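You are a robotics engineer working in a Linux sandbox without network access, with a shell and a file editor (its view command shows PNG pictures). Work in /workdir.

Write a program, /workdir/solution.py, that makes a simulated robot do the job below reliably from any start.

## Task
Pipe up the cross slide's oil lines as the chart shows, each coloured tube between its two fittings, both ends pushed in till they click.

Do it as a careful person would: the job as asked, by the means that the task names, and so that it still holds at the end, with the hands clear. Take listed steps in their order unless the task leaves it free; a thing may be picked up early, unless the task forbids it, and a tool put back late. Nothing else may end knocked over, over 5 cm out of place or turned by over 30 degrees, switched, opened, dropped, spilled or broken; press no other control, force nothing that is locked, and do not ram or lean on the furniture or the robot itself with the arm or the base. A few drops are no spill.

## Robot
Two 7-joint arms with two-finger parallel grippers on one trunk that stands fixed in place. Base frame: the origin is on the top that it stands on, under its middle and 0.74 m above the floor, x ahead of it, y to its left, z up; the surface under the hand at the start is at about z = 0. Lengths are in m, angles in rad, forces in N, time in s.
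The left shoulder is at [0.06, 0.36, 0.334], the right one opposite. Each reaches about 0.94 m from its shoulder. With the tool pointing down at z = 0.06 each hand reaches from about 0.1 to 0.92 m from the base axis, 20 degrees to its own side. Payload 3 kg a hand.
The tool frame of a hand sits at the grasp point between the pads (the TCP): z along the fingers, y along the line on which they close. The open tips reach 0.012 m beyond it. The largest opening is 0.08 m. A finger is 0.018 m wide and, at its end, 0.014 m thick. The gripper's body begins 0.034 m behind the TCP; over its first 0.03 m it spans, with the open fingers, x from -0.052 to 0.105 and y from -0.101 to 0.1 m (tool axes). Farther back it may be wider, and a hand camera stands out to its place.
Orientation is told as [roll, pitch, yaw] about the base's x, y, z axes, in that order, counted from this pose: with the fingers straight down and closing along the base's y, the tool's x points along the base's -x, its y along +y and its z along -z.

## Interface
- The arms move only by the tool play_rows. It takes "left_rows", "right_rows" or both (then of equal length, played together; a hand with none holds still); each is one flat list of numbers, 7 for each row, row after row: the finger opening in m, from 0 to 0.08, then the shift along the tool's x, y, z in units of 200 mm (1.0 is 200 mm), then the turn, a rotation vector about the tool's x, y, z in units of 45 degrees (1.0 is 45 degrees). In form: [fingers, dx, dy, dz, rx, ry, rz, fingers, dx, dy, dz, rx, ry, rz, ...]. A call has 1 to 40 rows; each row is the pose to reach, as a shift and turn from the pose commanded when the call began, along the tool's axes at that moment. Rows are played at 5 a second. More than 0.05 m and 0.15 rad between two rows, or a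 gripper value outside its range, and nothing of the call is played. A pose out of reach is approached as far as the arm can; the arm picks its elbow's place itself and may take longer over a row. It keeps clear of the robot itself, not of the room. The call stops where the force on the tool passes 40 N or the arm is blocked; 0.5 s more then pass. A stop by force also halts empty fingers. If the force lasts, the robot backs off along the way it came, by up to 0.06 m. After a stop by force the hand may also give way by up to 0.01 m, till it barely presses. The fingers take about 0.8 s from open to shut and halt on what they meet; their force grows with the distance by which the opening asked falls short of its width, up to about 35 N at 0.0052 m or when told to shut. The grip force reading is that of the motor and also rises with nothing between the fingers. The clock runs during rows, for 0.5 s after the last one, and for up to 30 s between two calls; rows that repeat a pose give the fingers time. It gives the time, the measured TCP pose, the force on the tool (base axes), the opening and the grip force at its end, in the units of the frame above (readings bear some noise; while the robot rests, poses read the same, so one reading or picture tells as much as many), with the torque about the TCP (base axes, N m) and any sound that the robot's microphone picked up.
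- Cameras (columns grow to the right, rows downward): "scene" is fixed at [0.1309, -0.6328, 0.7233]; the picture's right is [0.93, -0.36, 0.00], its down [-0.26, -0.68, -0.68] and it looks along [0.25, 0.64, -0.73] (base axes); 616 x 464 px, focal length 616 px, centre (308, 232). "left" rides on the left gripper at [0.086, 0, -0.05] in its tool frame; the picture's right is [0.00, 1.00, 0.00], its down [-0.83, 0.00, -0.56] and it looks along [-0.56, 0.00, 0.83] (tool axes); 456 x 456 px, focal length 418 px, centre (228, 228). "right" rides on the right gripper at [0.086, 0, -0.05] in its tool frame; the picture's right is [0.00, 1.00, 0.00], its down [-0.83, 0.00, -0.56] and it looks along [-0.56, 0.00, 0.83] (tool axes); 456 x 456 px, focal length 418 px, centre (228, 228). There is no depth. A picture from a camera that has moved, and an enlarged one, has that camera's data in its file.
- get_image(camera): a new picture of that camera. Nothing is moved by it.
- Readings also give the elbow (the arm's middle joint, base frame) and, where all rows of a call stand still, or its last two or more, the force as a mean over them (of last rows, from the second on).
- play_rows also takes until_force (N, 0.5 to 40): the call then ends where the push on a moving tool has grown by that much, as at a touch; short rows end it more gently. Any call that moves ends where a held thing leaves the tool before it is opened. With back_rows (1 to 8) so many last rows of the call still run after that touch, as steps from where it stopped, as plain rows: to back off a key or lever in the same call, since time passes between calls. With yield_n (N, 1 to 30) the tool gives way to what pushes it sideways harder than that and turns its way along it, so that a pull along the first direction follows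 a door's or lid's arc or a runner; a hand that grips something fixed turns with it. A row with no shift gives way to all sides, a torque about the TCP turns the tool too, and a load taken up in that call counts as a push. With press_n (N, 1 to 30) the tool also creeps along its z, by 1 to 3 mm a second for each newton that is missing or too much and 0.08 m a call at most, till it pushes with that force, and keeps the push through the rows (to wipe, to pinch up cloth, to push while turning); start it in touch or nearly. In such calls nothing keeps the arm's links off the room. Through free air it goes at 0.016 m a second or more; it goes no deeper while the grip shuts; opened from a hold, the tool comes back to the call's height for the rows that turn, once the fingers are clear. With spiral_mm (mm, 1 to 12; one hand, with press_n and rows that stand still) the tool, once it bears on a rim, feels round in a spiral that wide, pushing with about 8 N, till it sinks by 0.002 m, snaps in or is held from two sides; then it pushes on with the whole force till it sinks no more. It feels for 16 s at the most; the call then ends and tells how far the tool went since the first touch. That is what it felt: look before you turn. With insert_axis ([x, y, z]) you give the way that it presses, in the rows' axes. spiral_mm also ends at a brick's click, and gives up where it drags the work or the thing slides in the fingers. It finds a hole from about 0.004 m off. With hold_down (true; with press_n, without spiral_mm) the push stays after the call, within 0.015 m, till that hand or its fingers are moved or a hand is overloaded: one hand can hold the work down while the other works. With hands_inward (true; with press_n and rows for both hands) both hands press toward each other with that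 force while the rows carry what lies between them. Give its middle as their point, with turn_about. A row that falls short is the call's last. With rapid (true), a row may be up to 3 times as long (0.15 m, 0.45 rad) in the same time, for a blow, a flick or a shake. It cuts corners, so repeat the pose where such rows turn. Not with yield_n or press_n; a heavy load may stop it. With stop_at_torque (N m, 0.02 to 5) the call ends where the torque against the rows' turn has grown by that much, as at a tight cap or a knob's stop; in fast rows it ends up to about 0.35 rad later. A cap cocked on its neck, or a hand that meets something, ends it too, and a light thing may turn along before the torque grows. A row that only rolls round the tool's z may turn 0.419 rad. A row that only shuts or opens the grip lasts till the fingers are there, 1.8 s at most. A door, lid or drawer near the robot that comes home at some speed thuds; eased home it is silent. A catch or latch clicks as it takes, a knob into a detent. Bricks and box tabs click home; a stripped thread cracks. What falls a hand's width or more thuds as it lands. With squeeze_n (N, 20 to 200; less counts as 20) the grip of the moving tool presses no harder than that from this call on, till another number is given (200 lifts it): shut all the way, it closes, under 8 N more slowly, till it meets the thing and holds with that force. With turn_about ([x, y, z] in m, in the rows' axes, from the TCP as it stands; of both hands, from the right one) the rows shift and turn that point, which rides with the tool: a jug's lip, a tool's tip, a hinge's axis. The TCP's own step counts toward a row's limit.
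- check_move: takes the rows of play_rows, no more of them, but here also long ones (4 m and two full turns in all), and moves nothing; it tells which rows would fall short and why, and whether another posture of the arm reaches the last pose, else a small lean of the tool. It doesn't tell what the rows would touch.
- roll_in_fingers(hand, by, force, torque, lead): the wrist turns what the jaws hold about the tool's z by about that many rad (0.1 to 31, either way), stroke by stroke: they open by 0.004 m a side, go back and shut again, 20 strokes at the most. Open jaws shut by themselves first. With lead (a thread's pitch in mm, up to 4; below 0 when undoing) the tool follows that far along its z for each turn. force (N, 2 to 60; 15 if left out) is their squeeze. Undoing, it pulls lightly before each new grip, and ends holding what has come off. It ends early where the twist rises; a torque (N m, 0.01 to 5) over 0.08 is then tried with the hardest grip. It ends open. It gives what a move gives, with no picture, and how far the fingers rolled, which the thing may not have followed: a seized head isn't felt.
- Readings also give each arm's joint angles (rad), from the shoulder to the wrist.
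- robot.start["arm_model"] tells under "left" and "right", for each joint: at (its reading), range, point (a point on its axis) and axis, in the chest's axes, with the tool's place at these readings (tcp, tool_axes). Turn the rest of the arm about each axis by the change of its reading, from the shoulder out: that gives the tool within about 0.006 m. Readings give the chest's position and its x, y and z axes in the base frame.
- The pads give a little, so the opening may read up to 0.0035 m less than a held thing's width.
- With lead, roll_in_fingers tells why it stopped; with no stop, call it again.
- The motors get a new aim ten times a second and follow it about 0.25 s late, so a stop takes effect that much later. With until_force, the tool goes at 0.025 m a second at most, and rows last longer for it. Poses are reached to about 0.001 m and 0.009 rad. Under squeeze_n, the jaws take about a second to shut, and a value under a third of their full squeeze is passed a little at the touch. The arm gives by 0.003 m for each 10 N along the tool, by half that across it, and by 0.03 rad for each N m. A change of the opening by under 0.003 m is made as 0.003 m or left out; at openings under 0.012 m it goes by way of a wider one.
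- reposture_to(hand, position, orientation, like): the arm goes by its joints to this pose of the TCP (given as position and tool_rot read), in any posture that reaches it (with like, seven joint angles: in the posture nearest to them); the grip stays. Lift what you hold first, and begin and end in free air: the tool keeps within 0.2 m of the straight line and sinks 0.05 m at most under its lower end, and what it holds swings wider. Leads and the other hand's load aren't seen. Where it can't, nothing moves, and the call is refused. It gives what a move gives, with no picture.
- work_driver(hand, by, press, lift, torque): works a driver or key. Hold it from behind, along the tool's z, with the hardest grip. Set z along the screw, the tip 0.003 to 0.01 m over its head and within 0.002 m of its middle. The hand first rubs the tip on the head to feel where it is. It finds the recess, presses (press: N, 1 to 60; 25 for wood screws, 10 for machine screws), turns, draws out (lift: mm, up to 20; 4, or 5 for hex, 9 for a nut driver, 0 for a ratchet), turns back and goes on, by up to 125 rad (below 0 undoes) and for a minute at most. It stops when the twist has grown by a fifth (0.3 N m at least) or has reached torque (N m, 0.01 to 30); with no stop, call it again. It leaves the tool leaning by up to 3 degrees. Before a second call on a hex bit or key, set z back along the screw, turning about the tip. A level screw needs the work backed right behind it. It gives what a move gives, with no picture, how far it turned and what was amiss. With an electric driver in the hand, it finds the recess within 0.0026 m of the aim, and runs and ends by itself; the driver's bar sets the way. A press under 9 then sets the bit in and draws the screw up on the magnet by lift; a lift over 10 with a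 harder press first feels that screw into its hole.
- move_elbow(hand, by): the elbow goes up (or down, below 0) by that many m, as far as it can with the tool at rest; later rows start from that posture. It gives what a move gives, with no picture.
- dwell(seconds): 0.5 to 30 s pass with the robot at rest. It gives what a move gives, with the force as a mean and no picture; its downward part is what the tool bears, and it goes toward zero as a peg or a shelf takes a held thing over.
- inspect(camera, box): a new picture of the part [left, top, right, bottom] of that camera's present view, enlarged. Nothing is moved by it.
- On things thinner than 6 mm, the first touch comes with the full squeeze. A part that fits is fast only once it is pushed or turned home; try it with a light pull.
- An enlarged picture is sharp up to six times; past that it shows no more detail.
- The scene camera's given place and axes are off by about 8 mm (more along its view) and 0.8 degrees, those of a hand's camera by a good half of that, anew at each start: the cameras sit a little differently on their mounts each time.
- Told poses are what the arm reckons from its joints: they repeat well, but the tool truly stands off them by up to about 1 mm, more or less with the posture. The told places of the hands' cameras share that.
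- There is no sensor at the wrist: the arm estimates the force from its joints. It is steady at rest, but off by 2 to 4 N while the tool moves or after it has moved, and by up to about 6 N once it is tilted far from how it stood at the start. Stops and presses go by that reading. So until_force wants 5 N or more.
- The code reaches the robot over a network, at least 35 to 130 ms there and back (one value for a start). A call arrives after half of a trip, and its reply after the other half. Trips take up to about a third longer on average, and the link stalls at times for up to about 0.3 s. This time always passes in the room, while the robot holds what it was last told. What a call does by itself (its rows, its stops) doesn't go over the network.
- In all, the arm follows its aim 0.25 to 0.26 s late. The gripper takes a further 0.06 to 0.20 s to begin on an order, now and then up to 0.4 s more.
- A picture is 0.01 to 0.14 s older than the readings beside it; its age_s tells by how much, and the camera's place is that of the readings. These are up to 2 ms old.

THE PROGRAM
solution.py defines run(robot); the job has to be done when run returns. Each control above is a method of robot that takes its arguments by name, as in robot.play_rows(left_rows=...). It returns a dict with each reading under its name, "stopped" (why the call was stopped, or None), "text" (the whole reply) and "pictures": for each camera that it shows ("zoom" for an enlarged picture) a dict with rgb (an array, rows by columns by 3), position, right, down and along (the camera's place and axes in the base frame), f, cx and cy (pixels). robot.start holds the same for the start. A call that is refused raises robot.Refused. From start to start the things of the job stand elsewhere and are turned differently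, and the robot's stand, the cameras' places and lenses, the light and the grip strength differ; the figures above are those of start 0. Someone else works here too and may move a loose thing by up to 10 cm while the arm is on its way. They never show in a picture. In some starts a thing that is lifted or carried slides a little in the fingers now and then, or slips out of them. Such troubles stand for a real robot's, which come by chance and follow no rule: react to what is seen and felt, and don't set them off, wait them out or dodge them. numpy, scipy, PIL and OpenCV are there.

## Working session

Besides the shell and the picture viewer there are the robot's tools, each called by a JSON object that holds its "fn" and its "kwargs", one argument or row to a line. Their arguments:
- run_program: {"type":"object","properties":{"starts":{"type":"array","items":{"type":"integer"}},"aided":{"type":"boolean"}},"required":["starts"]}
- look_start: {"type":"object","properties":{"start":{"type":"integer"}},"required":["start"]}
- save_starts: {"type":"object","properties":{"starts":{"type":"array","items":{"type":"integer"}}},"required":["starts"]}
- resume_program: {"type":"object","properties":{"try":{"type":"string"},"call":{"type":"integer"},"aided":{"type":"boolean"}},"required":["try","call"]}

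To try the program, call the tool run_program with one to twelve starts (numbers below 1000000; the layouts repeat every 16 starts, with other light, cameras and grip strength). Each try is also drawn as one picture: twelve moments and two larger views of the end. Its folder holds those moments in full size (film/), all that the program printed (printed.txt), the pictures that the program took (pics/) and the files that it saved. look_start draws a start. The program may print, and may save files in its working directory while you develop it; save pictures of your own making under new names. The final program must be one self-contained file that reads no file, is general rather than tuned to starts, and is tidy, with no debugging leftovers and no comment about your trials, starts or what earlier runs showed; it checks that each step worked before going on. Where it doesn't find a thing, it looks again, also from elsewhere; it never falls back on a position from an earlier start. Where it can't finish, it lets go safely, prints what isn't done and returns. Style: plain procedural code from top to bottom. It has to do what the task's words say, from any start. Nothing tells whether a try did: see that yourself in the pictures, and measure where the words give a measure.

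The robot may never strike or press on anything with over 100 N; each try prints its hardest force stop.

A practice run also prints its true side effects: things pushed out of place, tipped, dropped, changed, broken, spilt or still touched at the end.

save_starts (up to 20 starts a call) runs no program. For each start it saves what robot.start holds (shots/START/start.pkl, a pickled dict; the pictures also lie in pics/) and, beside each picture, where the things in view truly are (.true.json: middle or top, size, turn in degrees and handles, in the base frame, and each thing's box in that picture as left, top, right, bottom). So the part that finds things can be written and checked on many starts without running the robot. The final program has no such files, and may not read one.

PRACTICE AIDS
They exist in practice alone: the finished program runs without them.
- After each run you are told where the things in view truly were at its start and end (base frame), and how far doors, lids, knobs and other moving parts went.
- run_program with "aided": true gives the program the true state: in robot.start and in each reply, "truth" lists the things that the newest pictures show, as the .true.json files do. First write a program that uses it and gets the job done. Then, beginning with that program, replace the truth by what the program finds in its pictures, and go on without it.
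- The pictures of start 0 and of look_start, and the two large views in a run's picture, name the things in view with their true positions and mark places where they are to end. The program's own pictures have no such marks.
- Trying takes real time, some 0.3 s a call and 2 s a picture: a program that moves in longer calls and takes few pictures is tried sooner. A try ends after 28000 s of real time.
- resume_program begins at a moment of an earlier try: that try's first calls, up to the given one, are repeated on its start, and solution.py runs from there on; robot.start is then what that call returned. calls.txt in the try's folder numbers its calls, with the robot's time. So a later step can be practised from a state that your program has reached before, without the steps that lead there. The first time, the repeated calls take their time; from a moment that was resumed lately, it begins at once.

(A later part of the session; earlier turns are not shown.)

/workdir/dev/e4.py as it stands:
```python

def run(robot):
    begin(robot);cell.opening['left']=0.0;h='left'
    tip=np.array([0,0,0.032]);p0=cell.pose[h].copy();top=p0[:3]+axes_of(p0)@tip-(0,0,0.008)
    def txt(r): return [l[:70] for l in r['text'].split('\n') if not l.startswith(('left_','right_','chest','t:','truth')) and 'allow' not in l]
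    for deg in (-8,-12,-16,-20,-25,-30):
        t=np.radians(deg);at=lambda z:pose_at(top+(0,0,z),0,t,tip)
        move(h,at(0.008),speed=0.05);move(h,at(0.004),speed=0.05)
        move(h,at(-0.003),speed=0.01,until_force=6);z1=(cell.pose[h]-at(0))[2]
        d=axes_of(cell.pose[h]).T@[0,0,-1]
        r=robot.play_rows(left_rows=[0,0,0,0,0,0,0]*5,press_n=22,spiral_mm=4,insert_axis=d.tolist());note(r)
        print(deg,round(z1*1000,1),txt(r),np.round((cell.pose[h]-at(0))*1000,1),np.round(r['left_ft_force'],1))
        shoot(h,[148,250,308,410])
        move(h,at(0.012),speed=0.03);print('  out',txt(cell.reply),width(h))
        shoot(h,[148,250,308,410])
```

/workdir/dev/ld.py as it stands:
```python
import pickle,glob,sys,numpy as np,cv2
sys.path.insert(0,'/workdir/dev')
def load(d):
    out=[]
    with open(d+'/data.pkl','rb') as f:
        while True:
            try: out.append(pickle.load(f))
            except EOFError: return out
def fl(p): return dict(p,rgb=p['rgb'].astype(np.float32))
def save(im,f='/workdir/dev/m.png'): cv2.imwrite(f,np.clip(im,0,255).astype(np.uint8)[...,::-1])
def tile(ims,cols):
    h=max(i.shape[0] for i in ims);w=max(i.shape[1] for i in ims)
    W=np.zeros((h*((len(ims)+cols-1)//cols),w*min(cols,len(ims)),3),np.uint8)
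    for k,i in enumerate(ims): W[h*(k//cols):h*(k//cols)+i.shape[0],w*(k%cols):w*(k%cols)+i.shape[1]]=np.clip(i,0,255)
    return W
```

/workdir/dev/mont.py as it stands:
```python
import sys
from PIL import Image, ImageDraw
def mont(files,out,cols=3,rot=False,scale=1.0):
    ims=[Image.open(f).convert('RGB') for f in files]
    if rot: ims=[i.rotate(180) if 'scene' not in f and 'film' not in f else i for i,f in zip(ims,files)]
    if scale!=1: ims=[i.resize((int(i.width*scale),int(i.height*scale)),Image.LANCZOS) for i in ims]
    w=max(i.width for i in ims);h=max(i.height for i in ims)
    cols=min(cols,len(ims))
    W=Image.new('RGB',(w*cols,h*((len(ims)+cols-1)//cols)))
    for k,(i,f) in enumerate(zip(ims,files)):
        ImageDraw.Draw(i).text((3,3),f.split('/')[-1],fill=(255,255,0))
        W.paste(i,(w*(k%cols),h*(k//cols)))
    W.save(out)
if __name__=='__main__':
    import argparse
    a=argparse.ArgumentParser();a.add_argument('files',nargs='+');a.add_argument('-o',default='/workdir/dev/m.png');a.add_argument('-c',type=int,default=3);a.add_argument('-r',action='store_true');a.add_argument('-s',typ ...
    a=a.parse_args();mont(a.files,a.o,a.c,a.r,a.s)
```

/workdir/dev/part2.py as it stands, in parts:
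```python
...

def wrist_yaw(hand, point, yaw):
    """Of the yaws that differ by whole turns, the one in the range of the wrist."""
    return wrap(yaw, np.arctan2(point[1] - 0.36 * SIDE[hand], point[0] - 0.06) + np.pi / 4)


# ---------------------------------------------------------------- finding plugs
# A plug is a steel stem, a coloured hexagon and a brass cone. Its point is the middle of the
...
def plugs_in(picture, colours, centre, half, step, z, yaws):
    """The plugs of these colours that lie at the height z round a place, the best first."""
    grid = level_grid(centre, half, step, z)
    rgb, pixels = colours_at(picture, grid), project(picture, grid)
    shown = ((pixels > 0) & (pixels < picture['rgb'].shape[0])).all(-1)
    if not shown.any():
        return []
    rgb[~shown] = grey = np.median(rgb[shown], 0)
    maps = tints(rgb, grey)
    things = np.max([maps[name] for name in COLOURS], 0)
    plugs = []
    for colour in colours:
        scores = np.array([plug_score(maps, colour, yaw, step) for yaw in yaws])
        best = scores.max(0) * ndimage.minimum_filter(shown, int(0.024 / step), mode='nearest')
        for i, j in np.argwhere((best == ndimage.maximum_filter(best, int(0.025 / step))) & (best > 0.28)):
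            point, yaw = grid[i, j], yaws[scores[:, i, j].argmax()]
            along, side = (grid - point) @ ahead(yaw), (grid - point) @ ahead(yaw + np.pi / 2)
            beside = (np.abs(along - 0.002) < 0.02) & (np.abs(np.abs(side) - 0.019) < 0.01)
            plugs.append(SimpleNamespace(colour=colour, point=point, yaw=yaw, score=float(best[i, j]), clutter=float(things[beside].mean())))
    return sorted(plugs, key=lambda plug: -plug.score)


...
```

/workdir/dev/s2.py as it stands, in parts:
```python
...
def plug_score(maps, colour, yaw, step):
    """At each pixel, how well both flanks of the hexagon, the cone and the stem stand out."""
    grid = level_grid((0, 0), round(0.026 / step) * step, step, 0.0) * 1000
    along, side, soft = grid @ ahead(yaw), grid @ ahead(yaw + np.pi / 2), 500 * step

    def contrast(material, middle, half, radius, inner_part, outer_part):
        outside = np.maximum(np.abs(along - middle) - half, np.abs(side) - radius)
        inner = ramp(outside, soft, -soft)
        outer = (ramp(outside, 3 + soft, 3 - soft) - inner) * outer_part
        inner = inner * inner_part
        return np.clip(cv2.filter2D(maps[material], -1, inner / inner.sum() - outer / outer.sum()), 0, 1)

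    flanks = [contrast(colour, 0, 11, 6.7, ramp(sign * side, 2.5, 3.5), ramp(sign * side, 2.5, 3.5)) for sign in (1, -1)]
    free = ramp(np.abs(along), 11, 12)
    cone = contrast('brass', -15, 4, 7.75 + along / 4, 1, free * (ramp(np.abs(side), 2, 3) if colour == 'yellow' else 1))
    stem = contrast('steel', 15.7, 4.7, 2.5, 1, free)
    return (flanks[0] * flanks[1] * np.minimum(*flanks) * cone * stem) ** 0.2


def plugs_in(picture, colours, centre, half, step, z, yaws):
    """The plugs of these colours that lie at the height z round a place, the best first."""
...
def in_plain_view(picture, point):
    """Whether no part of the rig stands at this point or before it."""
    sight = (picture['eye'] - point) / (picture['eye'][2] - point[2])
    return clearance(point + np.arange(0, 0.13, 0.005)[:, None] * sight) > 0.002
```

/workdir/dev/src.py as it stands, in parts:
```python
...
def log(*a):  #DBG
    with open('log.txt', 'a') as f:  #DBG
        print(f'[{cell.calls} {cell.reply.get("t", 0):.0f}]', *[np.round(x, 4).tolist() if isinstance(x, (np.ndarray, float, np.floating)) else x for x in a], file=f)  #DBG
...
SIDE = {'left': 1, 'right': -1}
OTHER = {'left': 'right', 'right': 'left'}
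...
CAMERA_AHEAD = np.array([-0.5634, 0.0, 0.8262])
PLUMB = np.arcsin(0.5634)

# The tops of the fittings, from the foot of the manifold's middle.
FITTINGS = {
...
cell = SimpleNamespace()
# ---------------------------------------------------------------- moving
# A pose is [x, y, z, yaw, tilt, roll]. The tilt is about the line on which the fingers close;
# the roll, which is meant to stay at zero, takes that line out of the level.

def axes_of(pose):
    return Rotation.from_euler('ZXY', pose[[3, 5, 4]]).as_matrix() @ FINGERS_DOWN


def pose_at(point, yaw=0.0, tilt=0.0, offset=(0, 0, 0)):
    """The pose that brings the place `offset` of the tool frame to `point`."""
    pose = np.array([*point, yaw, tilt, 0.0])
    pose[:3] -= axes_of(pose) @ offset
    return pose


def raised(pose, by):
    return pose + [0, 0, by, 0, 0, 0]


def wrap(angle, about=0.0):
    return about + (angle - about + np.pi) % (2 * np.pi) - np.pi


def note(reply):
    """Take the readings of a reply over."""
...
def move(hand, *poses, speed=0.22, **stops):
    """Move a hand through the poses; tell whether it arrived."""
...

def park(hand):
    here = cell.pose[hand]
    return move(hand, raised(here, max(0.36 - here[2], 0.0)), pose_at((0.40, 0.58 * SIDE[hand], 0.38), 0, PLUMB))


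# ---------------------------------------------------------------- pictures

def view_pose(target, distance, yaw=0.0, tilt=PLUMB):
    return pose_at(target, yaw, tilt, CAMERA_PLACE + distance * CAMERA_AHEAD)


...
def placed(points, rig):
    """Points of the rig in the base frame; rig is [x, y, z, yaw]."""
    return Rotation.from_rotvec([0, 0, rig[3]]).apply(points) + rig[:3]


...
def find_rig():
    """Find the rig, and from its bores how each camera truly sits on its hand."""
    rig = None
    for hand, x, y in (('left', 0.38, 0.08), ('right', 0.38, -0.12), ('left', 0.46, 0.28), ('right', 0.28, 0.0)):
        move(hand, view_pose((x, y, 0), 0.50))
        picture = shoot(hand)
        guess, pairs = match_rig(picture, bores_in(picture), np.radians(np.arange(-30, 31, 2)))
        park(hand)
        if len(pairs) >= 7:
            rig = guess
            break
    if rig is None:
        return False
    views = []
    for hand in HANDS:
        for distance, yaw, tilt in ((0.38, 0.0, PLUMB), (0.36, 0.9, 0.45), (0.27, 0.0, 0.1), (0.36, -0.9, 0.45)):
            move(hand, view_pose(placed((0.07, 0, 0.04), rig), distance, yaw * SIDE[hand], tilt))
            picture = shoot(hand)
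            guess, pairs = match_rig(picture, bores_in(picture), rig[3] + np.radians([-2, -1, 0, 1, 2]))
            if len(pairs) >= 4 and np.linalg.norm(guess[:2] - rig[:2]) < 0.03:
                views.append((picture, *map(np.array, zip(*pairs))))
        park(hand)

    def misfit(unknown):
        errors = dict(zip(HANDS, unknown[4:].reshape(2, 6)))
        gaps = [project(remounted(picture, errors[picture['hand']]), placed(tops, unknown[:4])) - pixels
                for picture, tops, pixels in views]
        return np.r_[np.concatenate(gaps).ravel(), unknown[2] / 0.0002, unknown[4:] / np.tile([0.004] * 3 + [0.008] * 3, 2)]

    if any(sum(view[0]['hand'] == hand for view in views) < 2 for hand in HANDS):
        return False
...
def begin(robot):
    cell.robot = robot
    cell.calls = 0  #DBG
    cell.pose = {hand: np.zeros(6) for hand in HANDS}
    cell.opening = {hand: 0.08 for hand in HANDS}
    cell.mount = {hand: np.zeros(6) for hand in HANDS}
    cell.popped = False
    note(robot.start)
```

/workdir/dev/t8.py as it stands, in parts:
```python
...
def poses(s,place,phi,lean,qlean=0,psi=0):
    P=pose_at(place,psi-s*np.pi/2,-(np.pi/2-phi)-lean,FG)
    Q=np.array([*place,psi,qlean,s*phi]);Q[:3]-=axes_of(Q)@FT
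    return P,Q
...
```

```bash
cd /workdir/dev; mkdir -p old; cp src.py part2.py part3.py e3.py e4.py old/
python - <<'E'
import re
s=open('src.py').read()
old=s[s.index('def pose_at('):s.index('def raised(')]
new='''def pose_at(point, yaw=0.0, tilt=0.0, offset=(0, 0, 0), roll=0.0):
    """The pose that brings the place `offset` of the tool frame to `point`."""
    pose = np.array([*point, yaw, tilt, roll])
    pose[:3] -= axes_of(pose) @ offset
    return pose


'''
s=s.replace(old,new)
s=s.replace("""# A pose is [x, y, z, yaw, tilt, roll]. The tilt is about the line on which the fingers close;
# the roll, which is meant to stay at zero, takes that line out of the level.""","""# A pose is [x, y, z, yaw, tilt, roll]. The tilt is about the line on which the fingers close;
# the roll takes that line out of the level.""")
old=s[s.index('def park('):s.index('# ---------------------------------------------------------------- pictures')]
new='''def shoulder(hand):
    return np.array([0.06, 0.36 * SIDE[hand], 0.334])


def wrist_middle(hand, point):
    """The yaw at which the last joint is in the middle of its range."""
    away = point[:3] - shoulder(hand)
    return np.arctan2(away[1], away[0]) - SIDE[hand] * np.pi / 4


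def wrist_yaw(hand, point, yaw):
    return wrap(yaw, wrist_middle(hand, point))


def stretch(hand, pose):
    """The distance from the shoulder to the wrist."""
    along = axes_of(pose)[:, 2]
    back = shoulder(hand) - pose[:3] + 0.21 * along
    return np.hypot(back @ along, np.linalg.norm(np.cross(back, along)) - 0.088)


def reach_margin(hand, pose):
    """How far a pose lies inside what the arm reaches in its usual posture."""
    span = stretch(hand, pose)
    return min(span - 0.205, 0.70 - span, 0.1 * (2.65 - abs(pose[3] - wrist_middle(hand, pose))))


def eased(hand, pose):
    """The pose, shifted from or to the shoulder as far as is needed to reach it with ease."""
    away = pose[:2] - shoulder(hand)[:2]
    step = np.r_[away / np.linalg.norm(away), 0, 0, 0, 0] * 0.004
    for _ in range(60):
        span = stretch(hand, pose)
        if 0.225 < span < 0.68:
            break
        pose = pose + step * np.sign(0.45 - span)
    return pose


def travel(hand, *poses, speed=0.22):
    """Move through free air, bending the way where it would be out of reach."""
    chain = [cell.pose[hand], *poses]
    way = [eased(hand, a + share * (b - a)) for a, b in zip(chain, chain[1:]) for share in (0.25, 0.5, 0.75, 1.0)]
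    return move(hand, *way[:-1], poses[-1], speed=speed)


def fly(hand, pose):
    """Take an empty hand to a pose over the top of everything, once the other is out of its way."""
    if cell.busy == OTHER[hand]:
        park(OTHER[hand])
    cell.busy = hand
    here = cell.pose[hand]
    return travel(hand, *(raised(end, max(0.27 - end[2], 0.0)) for end in (here, pose)), pose)


def park(hand):
    here, home = cell.pose[hand], pose_at((0.40, 0.58 * SIDE[hand], 0.38), 0, PLUMB)
    cell.opening[hand] = 0.08 if here[2] > 0.2 else cell.opening[hand]
    arrived = travel(hand, raised(here, max(0.33 - here[2], 0.0)), home)
    if not arrived or np.abs(np.subtract(cell.reply[hand + '_joint angles'], PARKED_JOINTS)).max() > 0.6:
        note(cell.robot.reposture_to(hand=hand, position=home[:3].tolist(), orientation=[0.0, PLUMB, 0.0], like=PARKED_JOINTS))
        cell.calls += 1  #DBG
        cell.pose[hand][3] = wrap(cell.pose[hand][3])
        log(hand, 'repostured', np.round(cell.reply[hand + '_joint angles'], 2), cell.pose[hand], cell.reply['stopped'])  #DBG
    cell.opening[hand] = 0.08
    if cell.busy == hand:
        cell.busy = None


'''
s=s.replace(old,new)
s=s.replace("PLUMB = np.arcsin(0.5634)\n","PLUMB = np.arcsin(0.5634)\nPARKED_JOINTS = [-0.19, -0.12, -0.24, 2.06, -0.26, 1.76, -0.39]\n")
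s=s.replace("    cell.popped = False\n    note","    cell.busy, cell.popped, cell.seated, cell.failures = None, False, {}, []\n    note")
s=s.replace("""        move(hand, view_pose((x, y, 0), 0.50))
""","""        fly(hand, view_pose((x, y, 0), 0.50))
""").replace("""np.radians(np.arange(-30, 31, 2)))
        park(hand)
""","""np.radians(np.arange(-30, 31, 2)))
""").replace("""            move(hand, view_pose(placed((0.07, 0, 0.04), rig), distance, yaw * SIDE[hand], tilt))""","""            fly(hand, view_pose(placed((0.07, 0, 0.04), rig), distance, yaw * SIDE[hand], tilt))""").replace("""zip(*pairs))))
        park(hand)
""","""zip(*pairs))))
""")
open('src.py','w').write(s)
p=open('part2.py').read()
p=p[:p.index('def wrist_yaw(')]+p[p.index('# ---------------------------------------------------------------- finding plugs'):]
open('part2.py','w').write(p)
E
cat t7.py; grep -n "tool_rot" ../runs/016_start1/calls.txt | head -2; head -c 600 ../runs/016_start1/calls.txt; ls -l --time-style=full-iso ../runs/016_start1 | head
```

```text
from ld import *
from data import logs
from s2 import *
RIG={0:(.27,.1),1:(.32,.05),2:(.32,.15),3:(.32,.05),4:(.27,0),5:(.32,.05),6:(.32,.05),7:(.32,.1),8:(.32,.05),9:(.27,.05),10:(.32,.05),11:(.32,.05),12:(.32,.15),13:(.27,.05),14:(.32,.15),15:(.32,.15)}
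def cam(p): return dict(rgb=p['rgb'].astype(np.float32),eye=np.array(p['position']),axes=np.c_[p['right'],p['down'],p['along']],f=p['f'],middle=np.array([p['cx'],p['cy']]))
from multiprocessing import Pool
def one(s):
    cv2.setNumThreads(1)
    cell.rig=np.array([*RIG[s],0,0]);cell.seated={}
    L=[e for e in logs(s) if e['tag'] in('outer','inner')];line=f'{s:2d} ';crops=[]
    for col in ('yellow','black'):
        found=[]
        for e in L:
            if (e['hand']=='left')!=(col in('yellow','white','orange')):continue
            c=cam(e['pic'])
            for p in plugs_in(c,[col],c['eye'],.24,.00125,.006,np.radians(np.arange(0,360,12))):
                if in_plain_view(c,p.point): p.c=c;found.append(p)
        found.sort(key=lambda e:-e.score);keep=[]
        for f in found:
            if all(np.linalg.norm(f.point-k.point)>.02 for k in keep):keep.append(f)
        line+=col[0]+':'+' '.join(f'{k.score:.2f}' for k in keep[:4])+' | '
        for k in (keep+[None]*3)[:3]:
            if k is None: crops.append(np.zeros((101,101,3)));continue
            g=level_grid((0,0),.035,.0007,0)[::-1];g=Rotation.from_rotvec([0,0,k.yaw]).apply(g.reshape(-1,3)).reshape(g.shape)+k.point
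            im=colours_at(k.c,g).astype(np.uint8).copy();cv2.putText(im,f'{s} {k.score:.2f}',(0,10),0,.4,(0,255,255));crops.append(im)
    return line,crops
R=Pool(2).map(one,range(16));print('\n'.join(r[0] for r in R));save(tile(sum([r[1] for r in R],[]),18))
1 3.4 s play_rows
2 6.0 s play_rows
3 9.3 s play_rows
4 9.4 s get_image
5 12.9 s play_rows
6 16.5 s play_rows
7 16.6 s get_image
8 19.0 s play_rows
9 19.1 s get_image
10 21.7 s play_rows
11 21.8 s get_image
12 24.4 s play_rows
13 24.5 s get_image
14 28.4 s play_rows
15 32.4 s play_rows
16 32.5 s get_image
17 35.3 s play_rows
18 35.4 s get_image
19 38.0 s play_rows
20 38.1 s get_image
21 40.7 s play_rows
22 40.8 s get_image
23 45.0 s play_rows
24 46.2 s play_rows
25 46.3 s get_image
26 53.5 s play_rows
27 53.6 s get_image
28 60.6 s play_rows
29 60.7 s get_image
30 68.3 s play_rows
31 68.3 s gettotal 17896
-rw-r--r-- 1 agent agent     2079 1970-01-01 00:00:00.000000000 +0000 calls.txt
-rw-r--r-- 1 agent agent 16865617 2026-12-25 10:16:43.358429193 +0000 data.pkl
drwxr-xr-x 2 agent agent     4096 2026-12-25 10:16:57.550429711 +0000 film
-rw-r--r-- 1 agent agent  1389685 1970-01-01 00:00:00.000000000 +0000 film.png
-rw-r--r-- 1 agent agent    11843 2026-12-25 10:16:43.358429193 +0000 log.txt
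drwxr-xr-x 2 agent agent     4096 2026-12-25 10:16:42.617437218 +0000 pics
-rw-r--r-- 1 agent agent      986 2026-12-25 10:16:46.034807825 +0000 printed.txt
-rw-r--r-- 1 agent agent    30587 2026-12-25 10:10:46.752110859 +0000 solution.py
```

```bash
cd /workdir/runs; for d in 012_* 013_* 014_* 015_* 016_* 017_*; do echo $d $(stat -c %y $d/solution.py | cut -c12-19) $(stat -c %y $d/printed.txt | cut -c12-19) $(tail -1 $d/calls.txt) $(ls $d/pics | grep -c png); done; nproc; free -g | head -2
```

```text
012_start0 09:35:01 09:36:03 28 43.6 s play_rows 15
012_start1 09:35:28 09:36:28 28 42.8 s play_rows 15
012_start2 09:35:01 09:36:04 28 44.2 s play_rows 15
012_start3 09:35:29 09:36:29 28 43.1 s play_rows 15
012_start4 09:35:26 09:36:27 28 43.8 s play_rows 15
012_start5 09:35:26 09:36:27 28 43.0 s play_rows 15
012_start6 09:34:58 09:36:03 28 44.1 s play_rows 15
012_start7 09:35:00 09:36:02 28 42.6 s play_rows 15
013_start10 09:38:30 09:38:31 28 43.0 s play_rows 15
013_start11 09:38:56 09:38:56 28 42.2 s play_rows 15
013_start12 09:38:28 09:38:29 28 42.4 s play_rows 15
013_start13 09:38:57 09:38:57 28 43.9 s play_rows 15
013_start14 09:38:30 09:38:31 28 42.0 s play_rows 15
013_start15 09:38:30 09:38:31 28 42.0 s play_rows 15
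013_start8 09:38:53 09:38:54 28 41.9 s play_rows 15
013_start9 09:38:54 09:38:55 28 44.4 s play_rows 15
014_start16 09:55:47 09:55:47 45 64.8 s check_move 22
014_start24 09:55:46 09:55:47 45 67.8 s check_move 22
015_start8 09:58:33 09:58:34 163 22.5 s check_move 5
016_start1 10:10:46 10:16:46 102 187.9 s play_rows 35
017_start1 10:20:09 10:29:17 111 245.5 s inspect 12
2
               total        used        free      shared  buff/cache   available
Mem:               3           0           3           0           0           3
```

```bash
cd /workdir/dev; python - <<'E'
p=open('part2.py').read()
p=p.replace("    return (flanks[0] * flanks[1] * np.minimum(*flanks) * cone * stem) ** 0.2","    return (flanks[0] * flanks[1] * np.minimum(*flanks) * cone * (0.12 + 0.88 * stem)) ** 0.2")
open('part2.py','w').write(p)
E
cat src.py part2.py > s2.py; sed -i 's/,keep:=/,/' t7.py; time python t7.py; cat > t9.py <<'E'
from ld import *
from s2 import *
D=load('/workdir/runs/016_start1');cell.rig=D[0]['rig'];cell.seated={}
for e in D:
    if e['tag']=='look' and e['call']>75:
        c=fl(e['pic']);print([(np.round(p.point[:2],3).tolist(),round(np.degrees(wrap(p.yaw))),round(p.score,2)) for p in plugs_in(c,['black'],c['eye'],.24,.00125,.006,np.radians(np.arange(0,360,12))) if in_plain_view(c,p.point)])
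    if e['tag']=='study':
        c=fl(e['pic']);print('st',[(np.round(p.point[:2],4).tolist(),round(np.degrees(wrap(p.yaw))),round(p.score,2)) for p in plugs_in(c,['black'],e['plug'].point,.045,.0005,.006,e['plug'].yaw+np.radians(np.arange(-44,45,2)))])
E
python t9.py
```

```text
 0 y:0.46 0.39 | b:0.45 0.41 0.33 0.30 | 
 1 y:0.66 0.61 | b:0.65 0.59 0.30 | 
 2 y:0.55 0.55 0.31 | b:0.64 0.63 | 
 3 y:0.52 0.47 | b:0.73 0.58 0.28 | 
 4 y:0.46 0.44 0.42 | b:0.66 0.63 0.36 0.34 | 
 5 y:0.52 0.49 0.47 | b:0.75 0.73 0.35 0.33 | 
 6 y:0.52 0.51 0.37 0.36 | b:0.78 0.65 0.42 0.31 | 
 7 y:0.53 0.53 | b:0.64 0.52 | 
 8 y:0.47 0.46 | b:0.65 0.45 0.37 0.28 | 
 9 y:0.60 0.60 | b:0.56 0.56 0.33 | 
10 y:0.48 0.47 0.34 0.31 | b:0.69 0.69 0.33 0.31 | 
11 y:0.52 0.52 | b:0.70 0.64 | 
12 y:0.57 0.54 | b:0.69 0.65 0.34 0.32 | 
13 y:0.53 0.53 0.45 | b:0.58 0.54 | 
14 y:0.50 0.49 | b:0.66 0.63 0.32 0.30 | 
15 y:0.55 0.54 | b:0.65 0.60 | 
st [([0.2001, -0.1386], 30, 0.81)]
[([0.359, -0.103], -12, 0.45)]
st [([0.3544, -0.1016], -2, 0.52)]
[([0.358, -0.103], -12, 0.43)]
st [([0.3547, -0.1012], -4, 0.52)]
[([0.359, -0.103], -12, 0.45)]
st [([0.3521, -0.1025], -4, 0.55)]
[([0.353, -0.098], 12, 0.51)]
real	0m24.531s
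user	0m47.313s
sys	0m0.553s
```

View /workdir/dev/m.png

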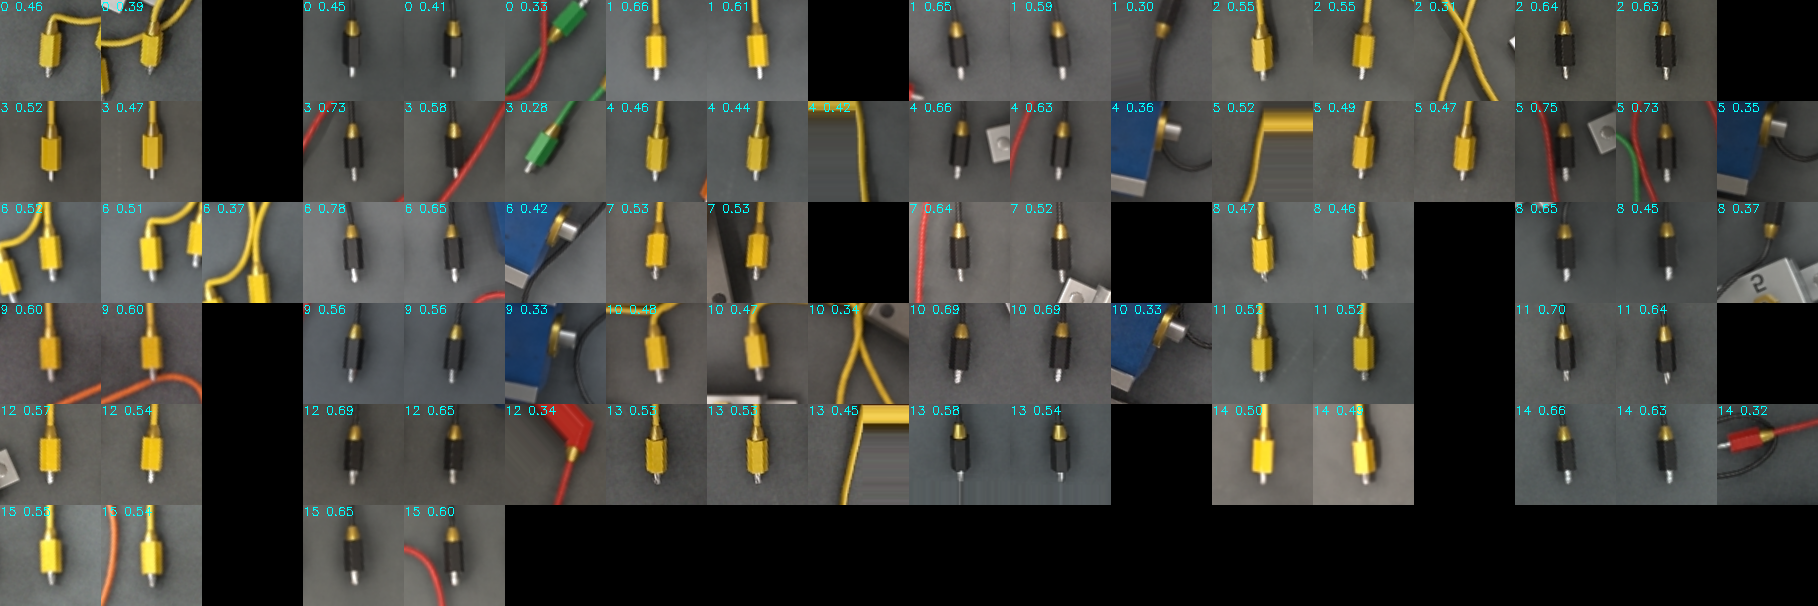

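```bash
cd /workdir; sed -i "s/int(0.024 \/ step), mode='nearest')/int(0.024 \/ step), mode='constant')/" dev/part2.py; python dev/mont.py -r -c 3 -s 0.7 runs/016_start1/pics/101_zoom.png runs/016_start1/pics/064_scene.png runs/016_start1/pics/076_scene.png runs/016_start1/pics/116_zoom.png runs/016_start1/pics/066_scene.png runs/016_start1/pics/094_scene.png
```

```text
(no output)
```

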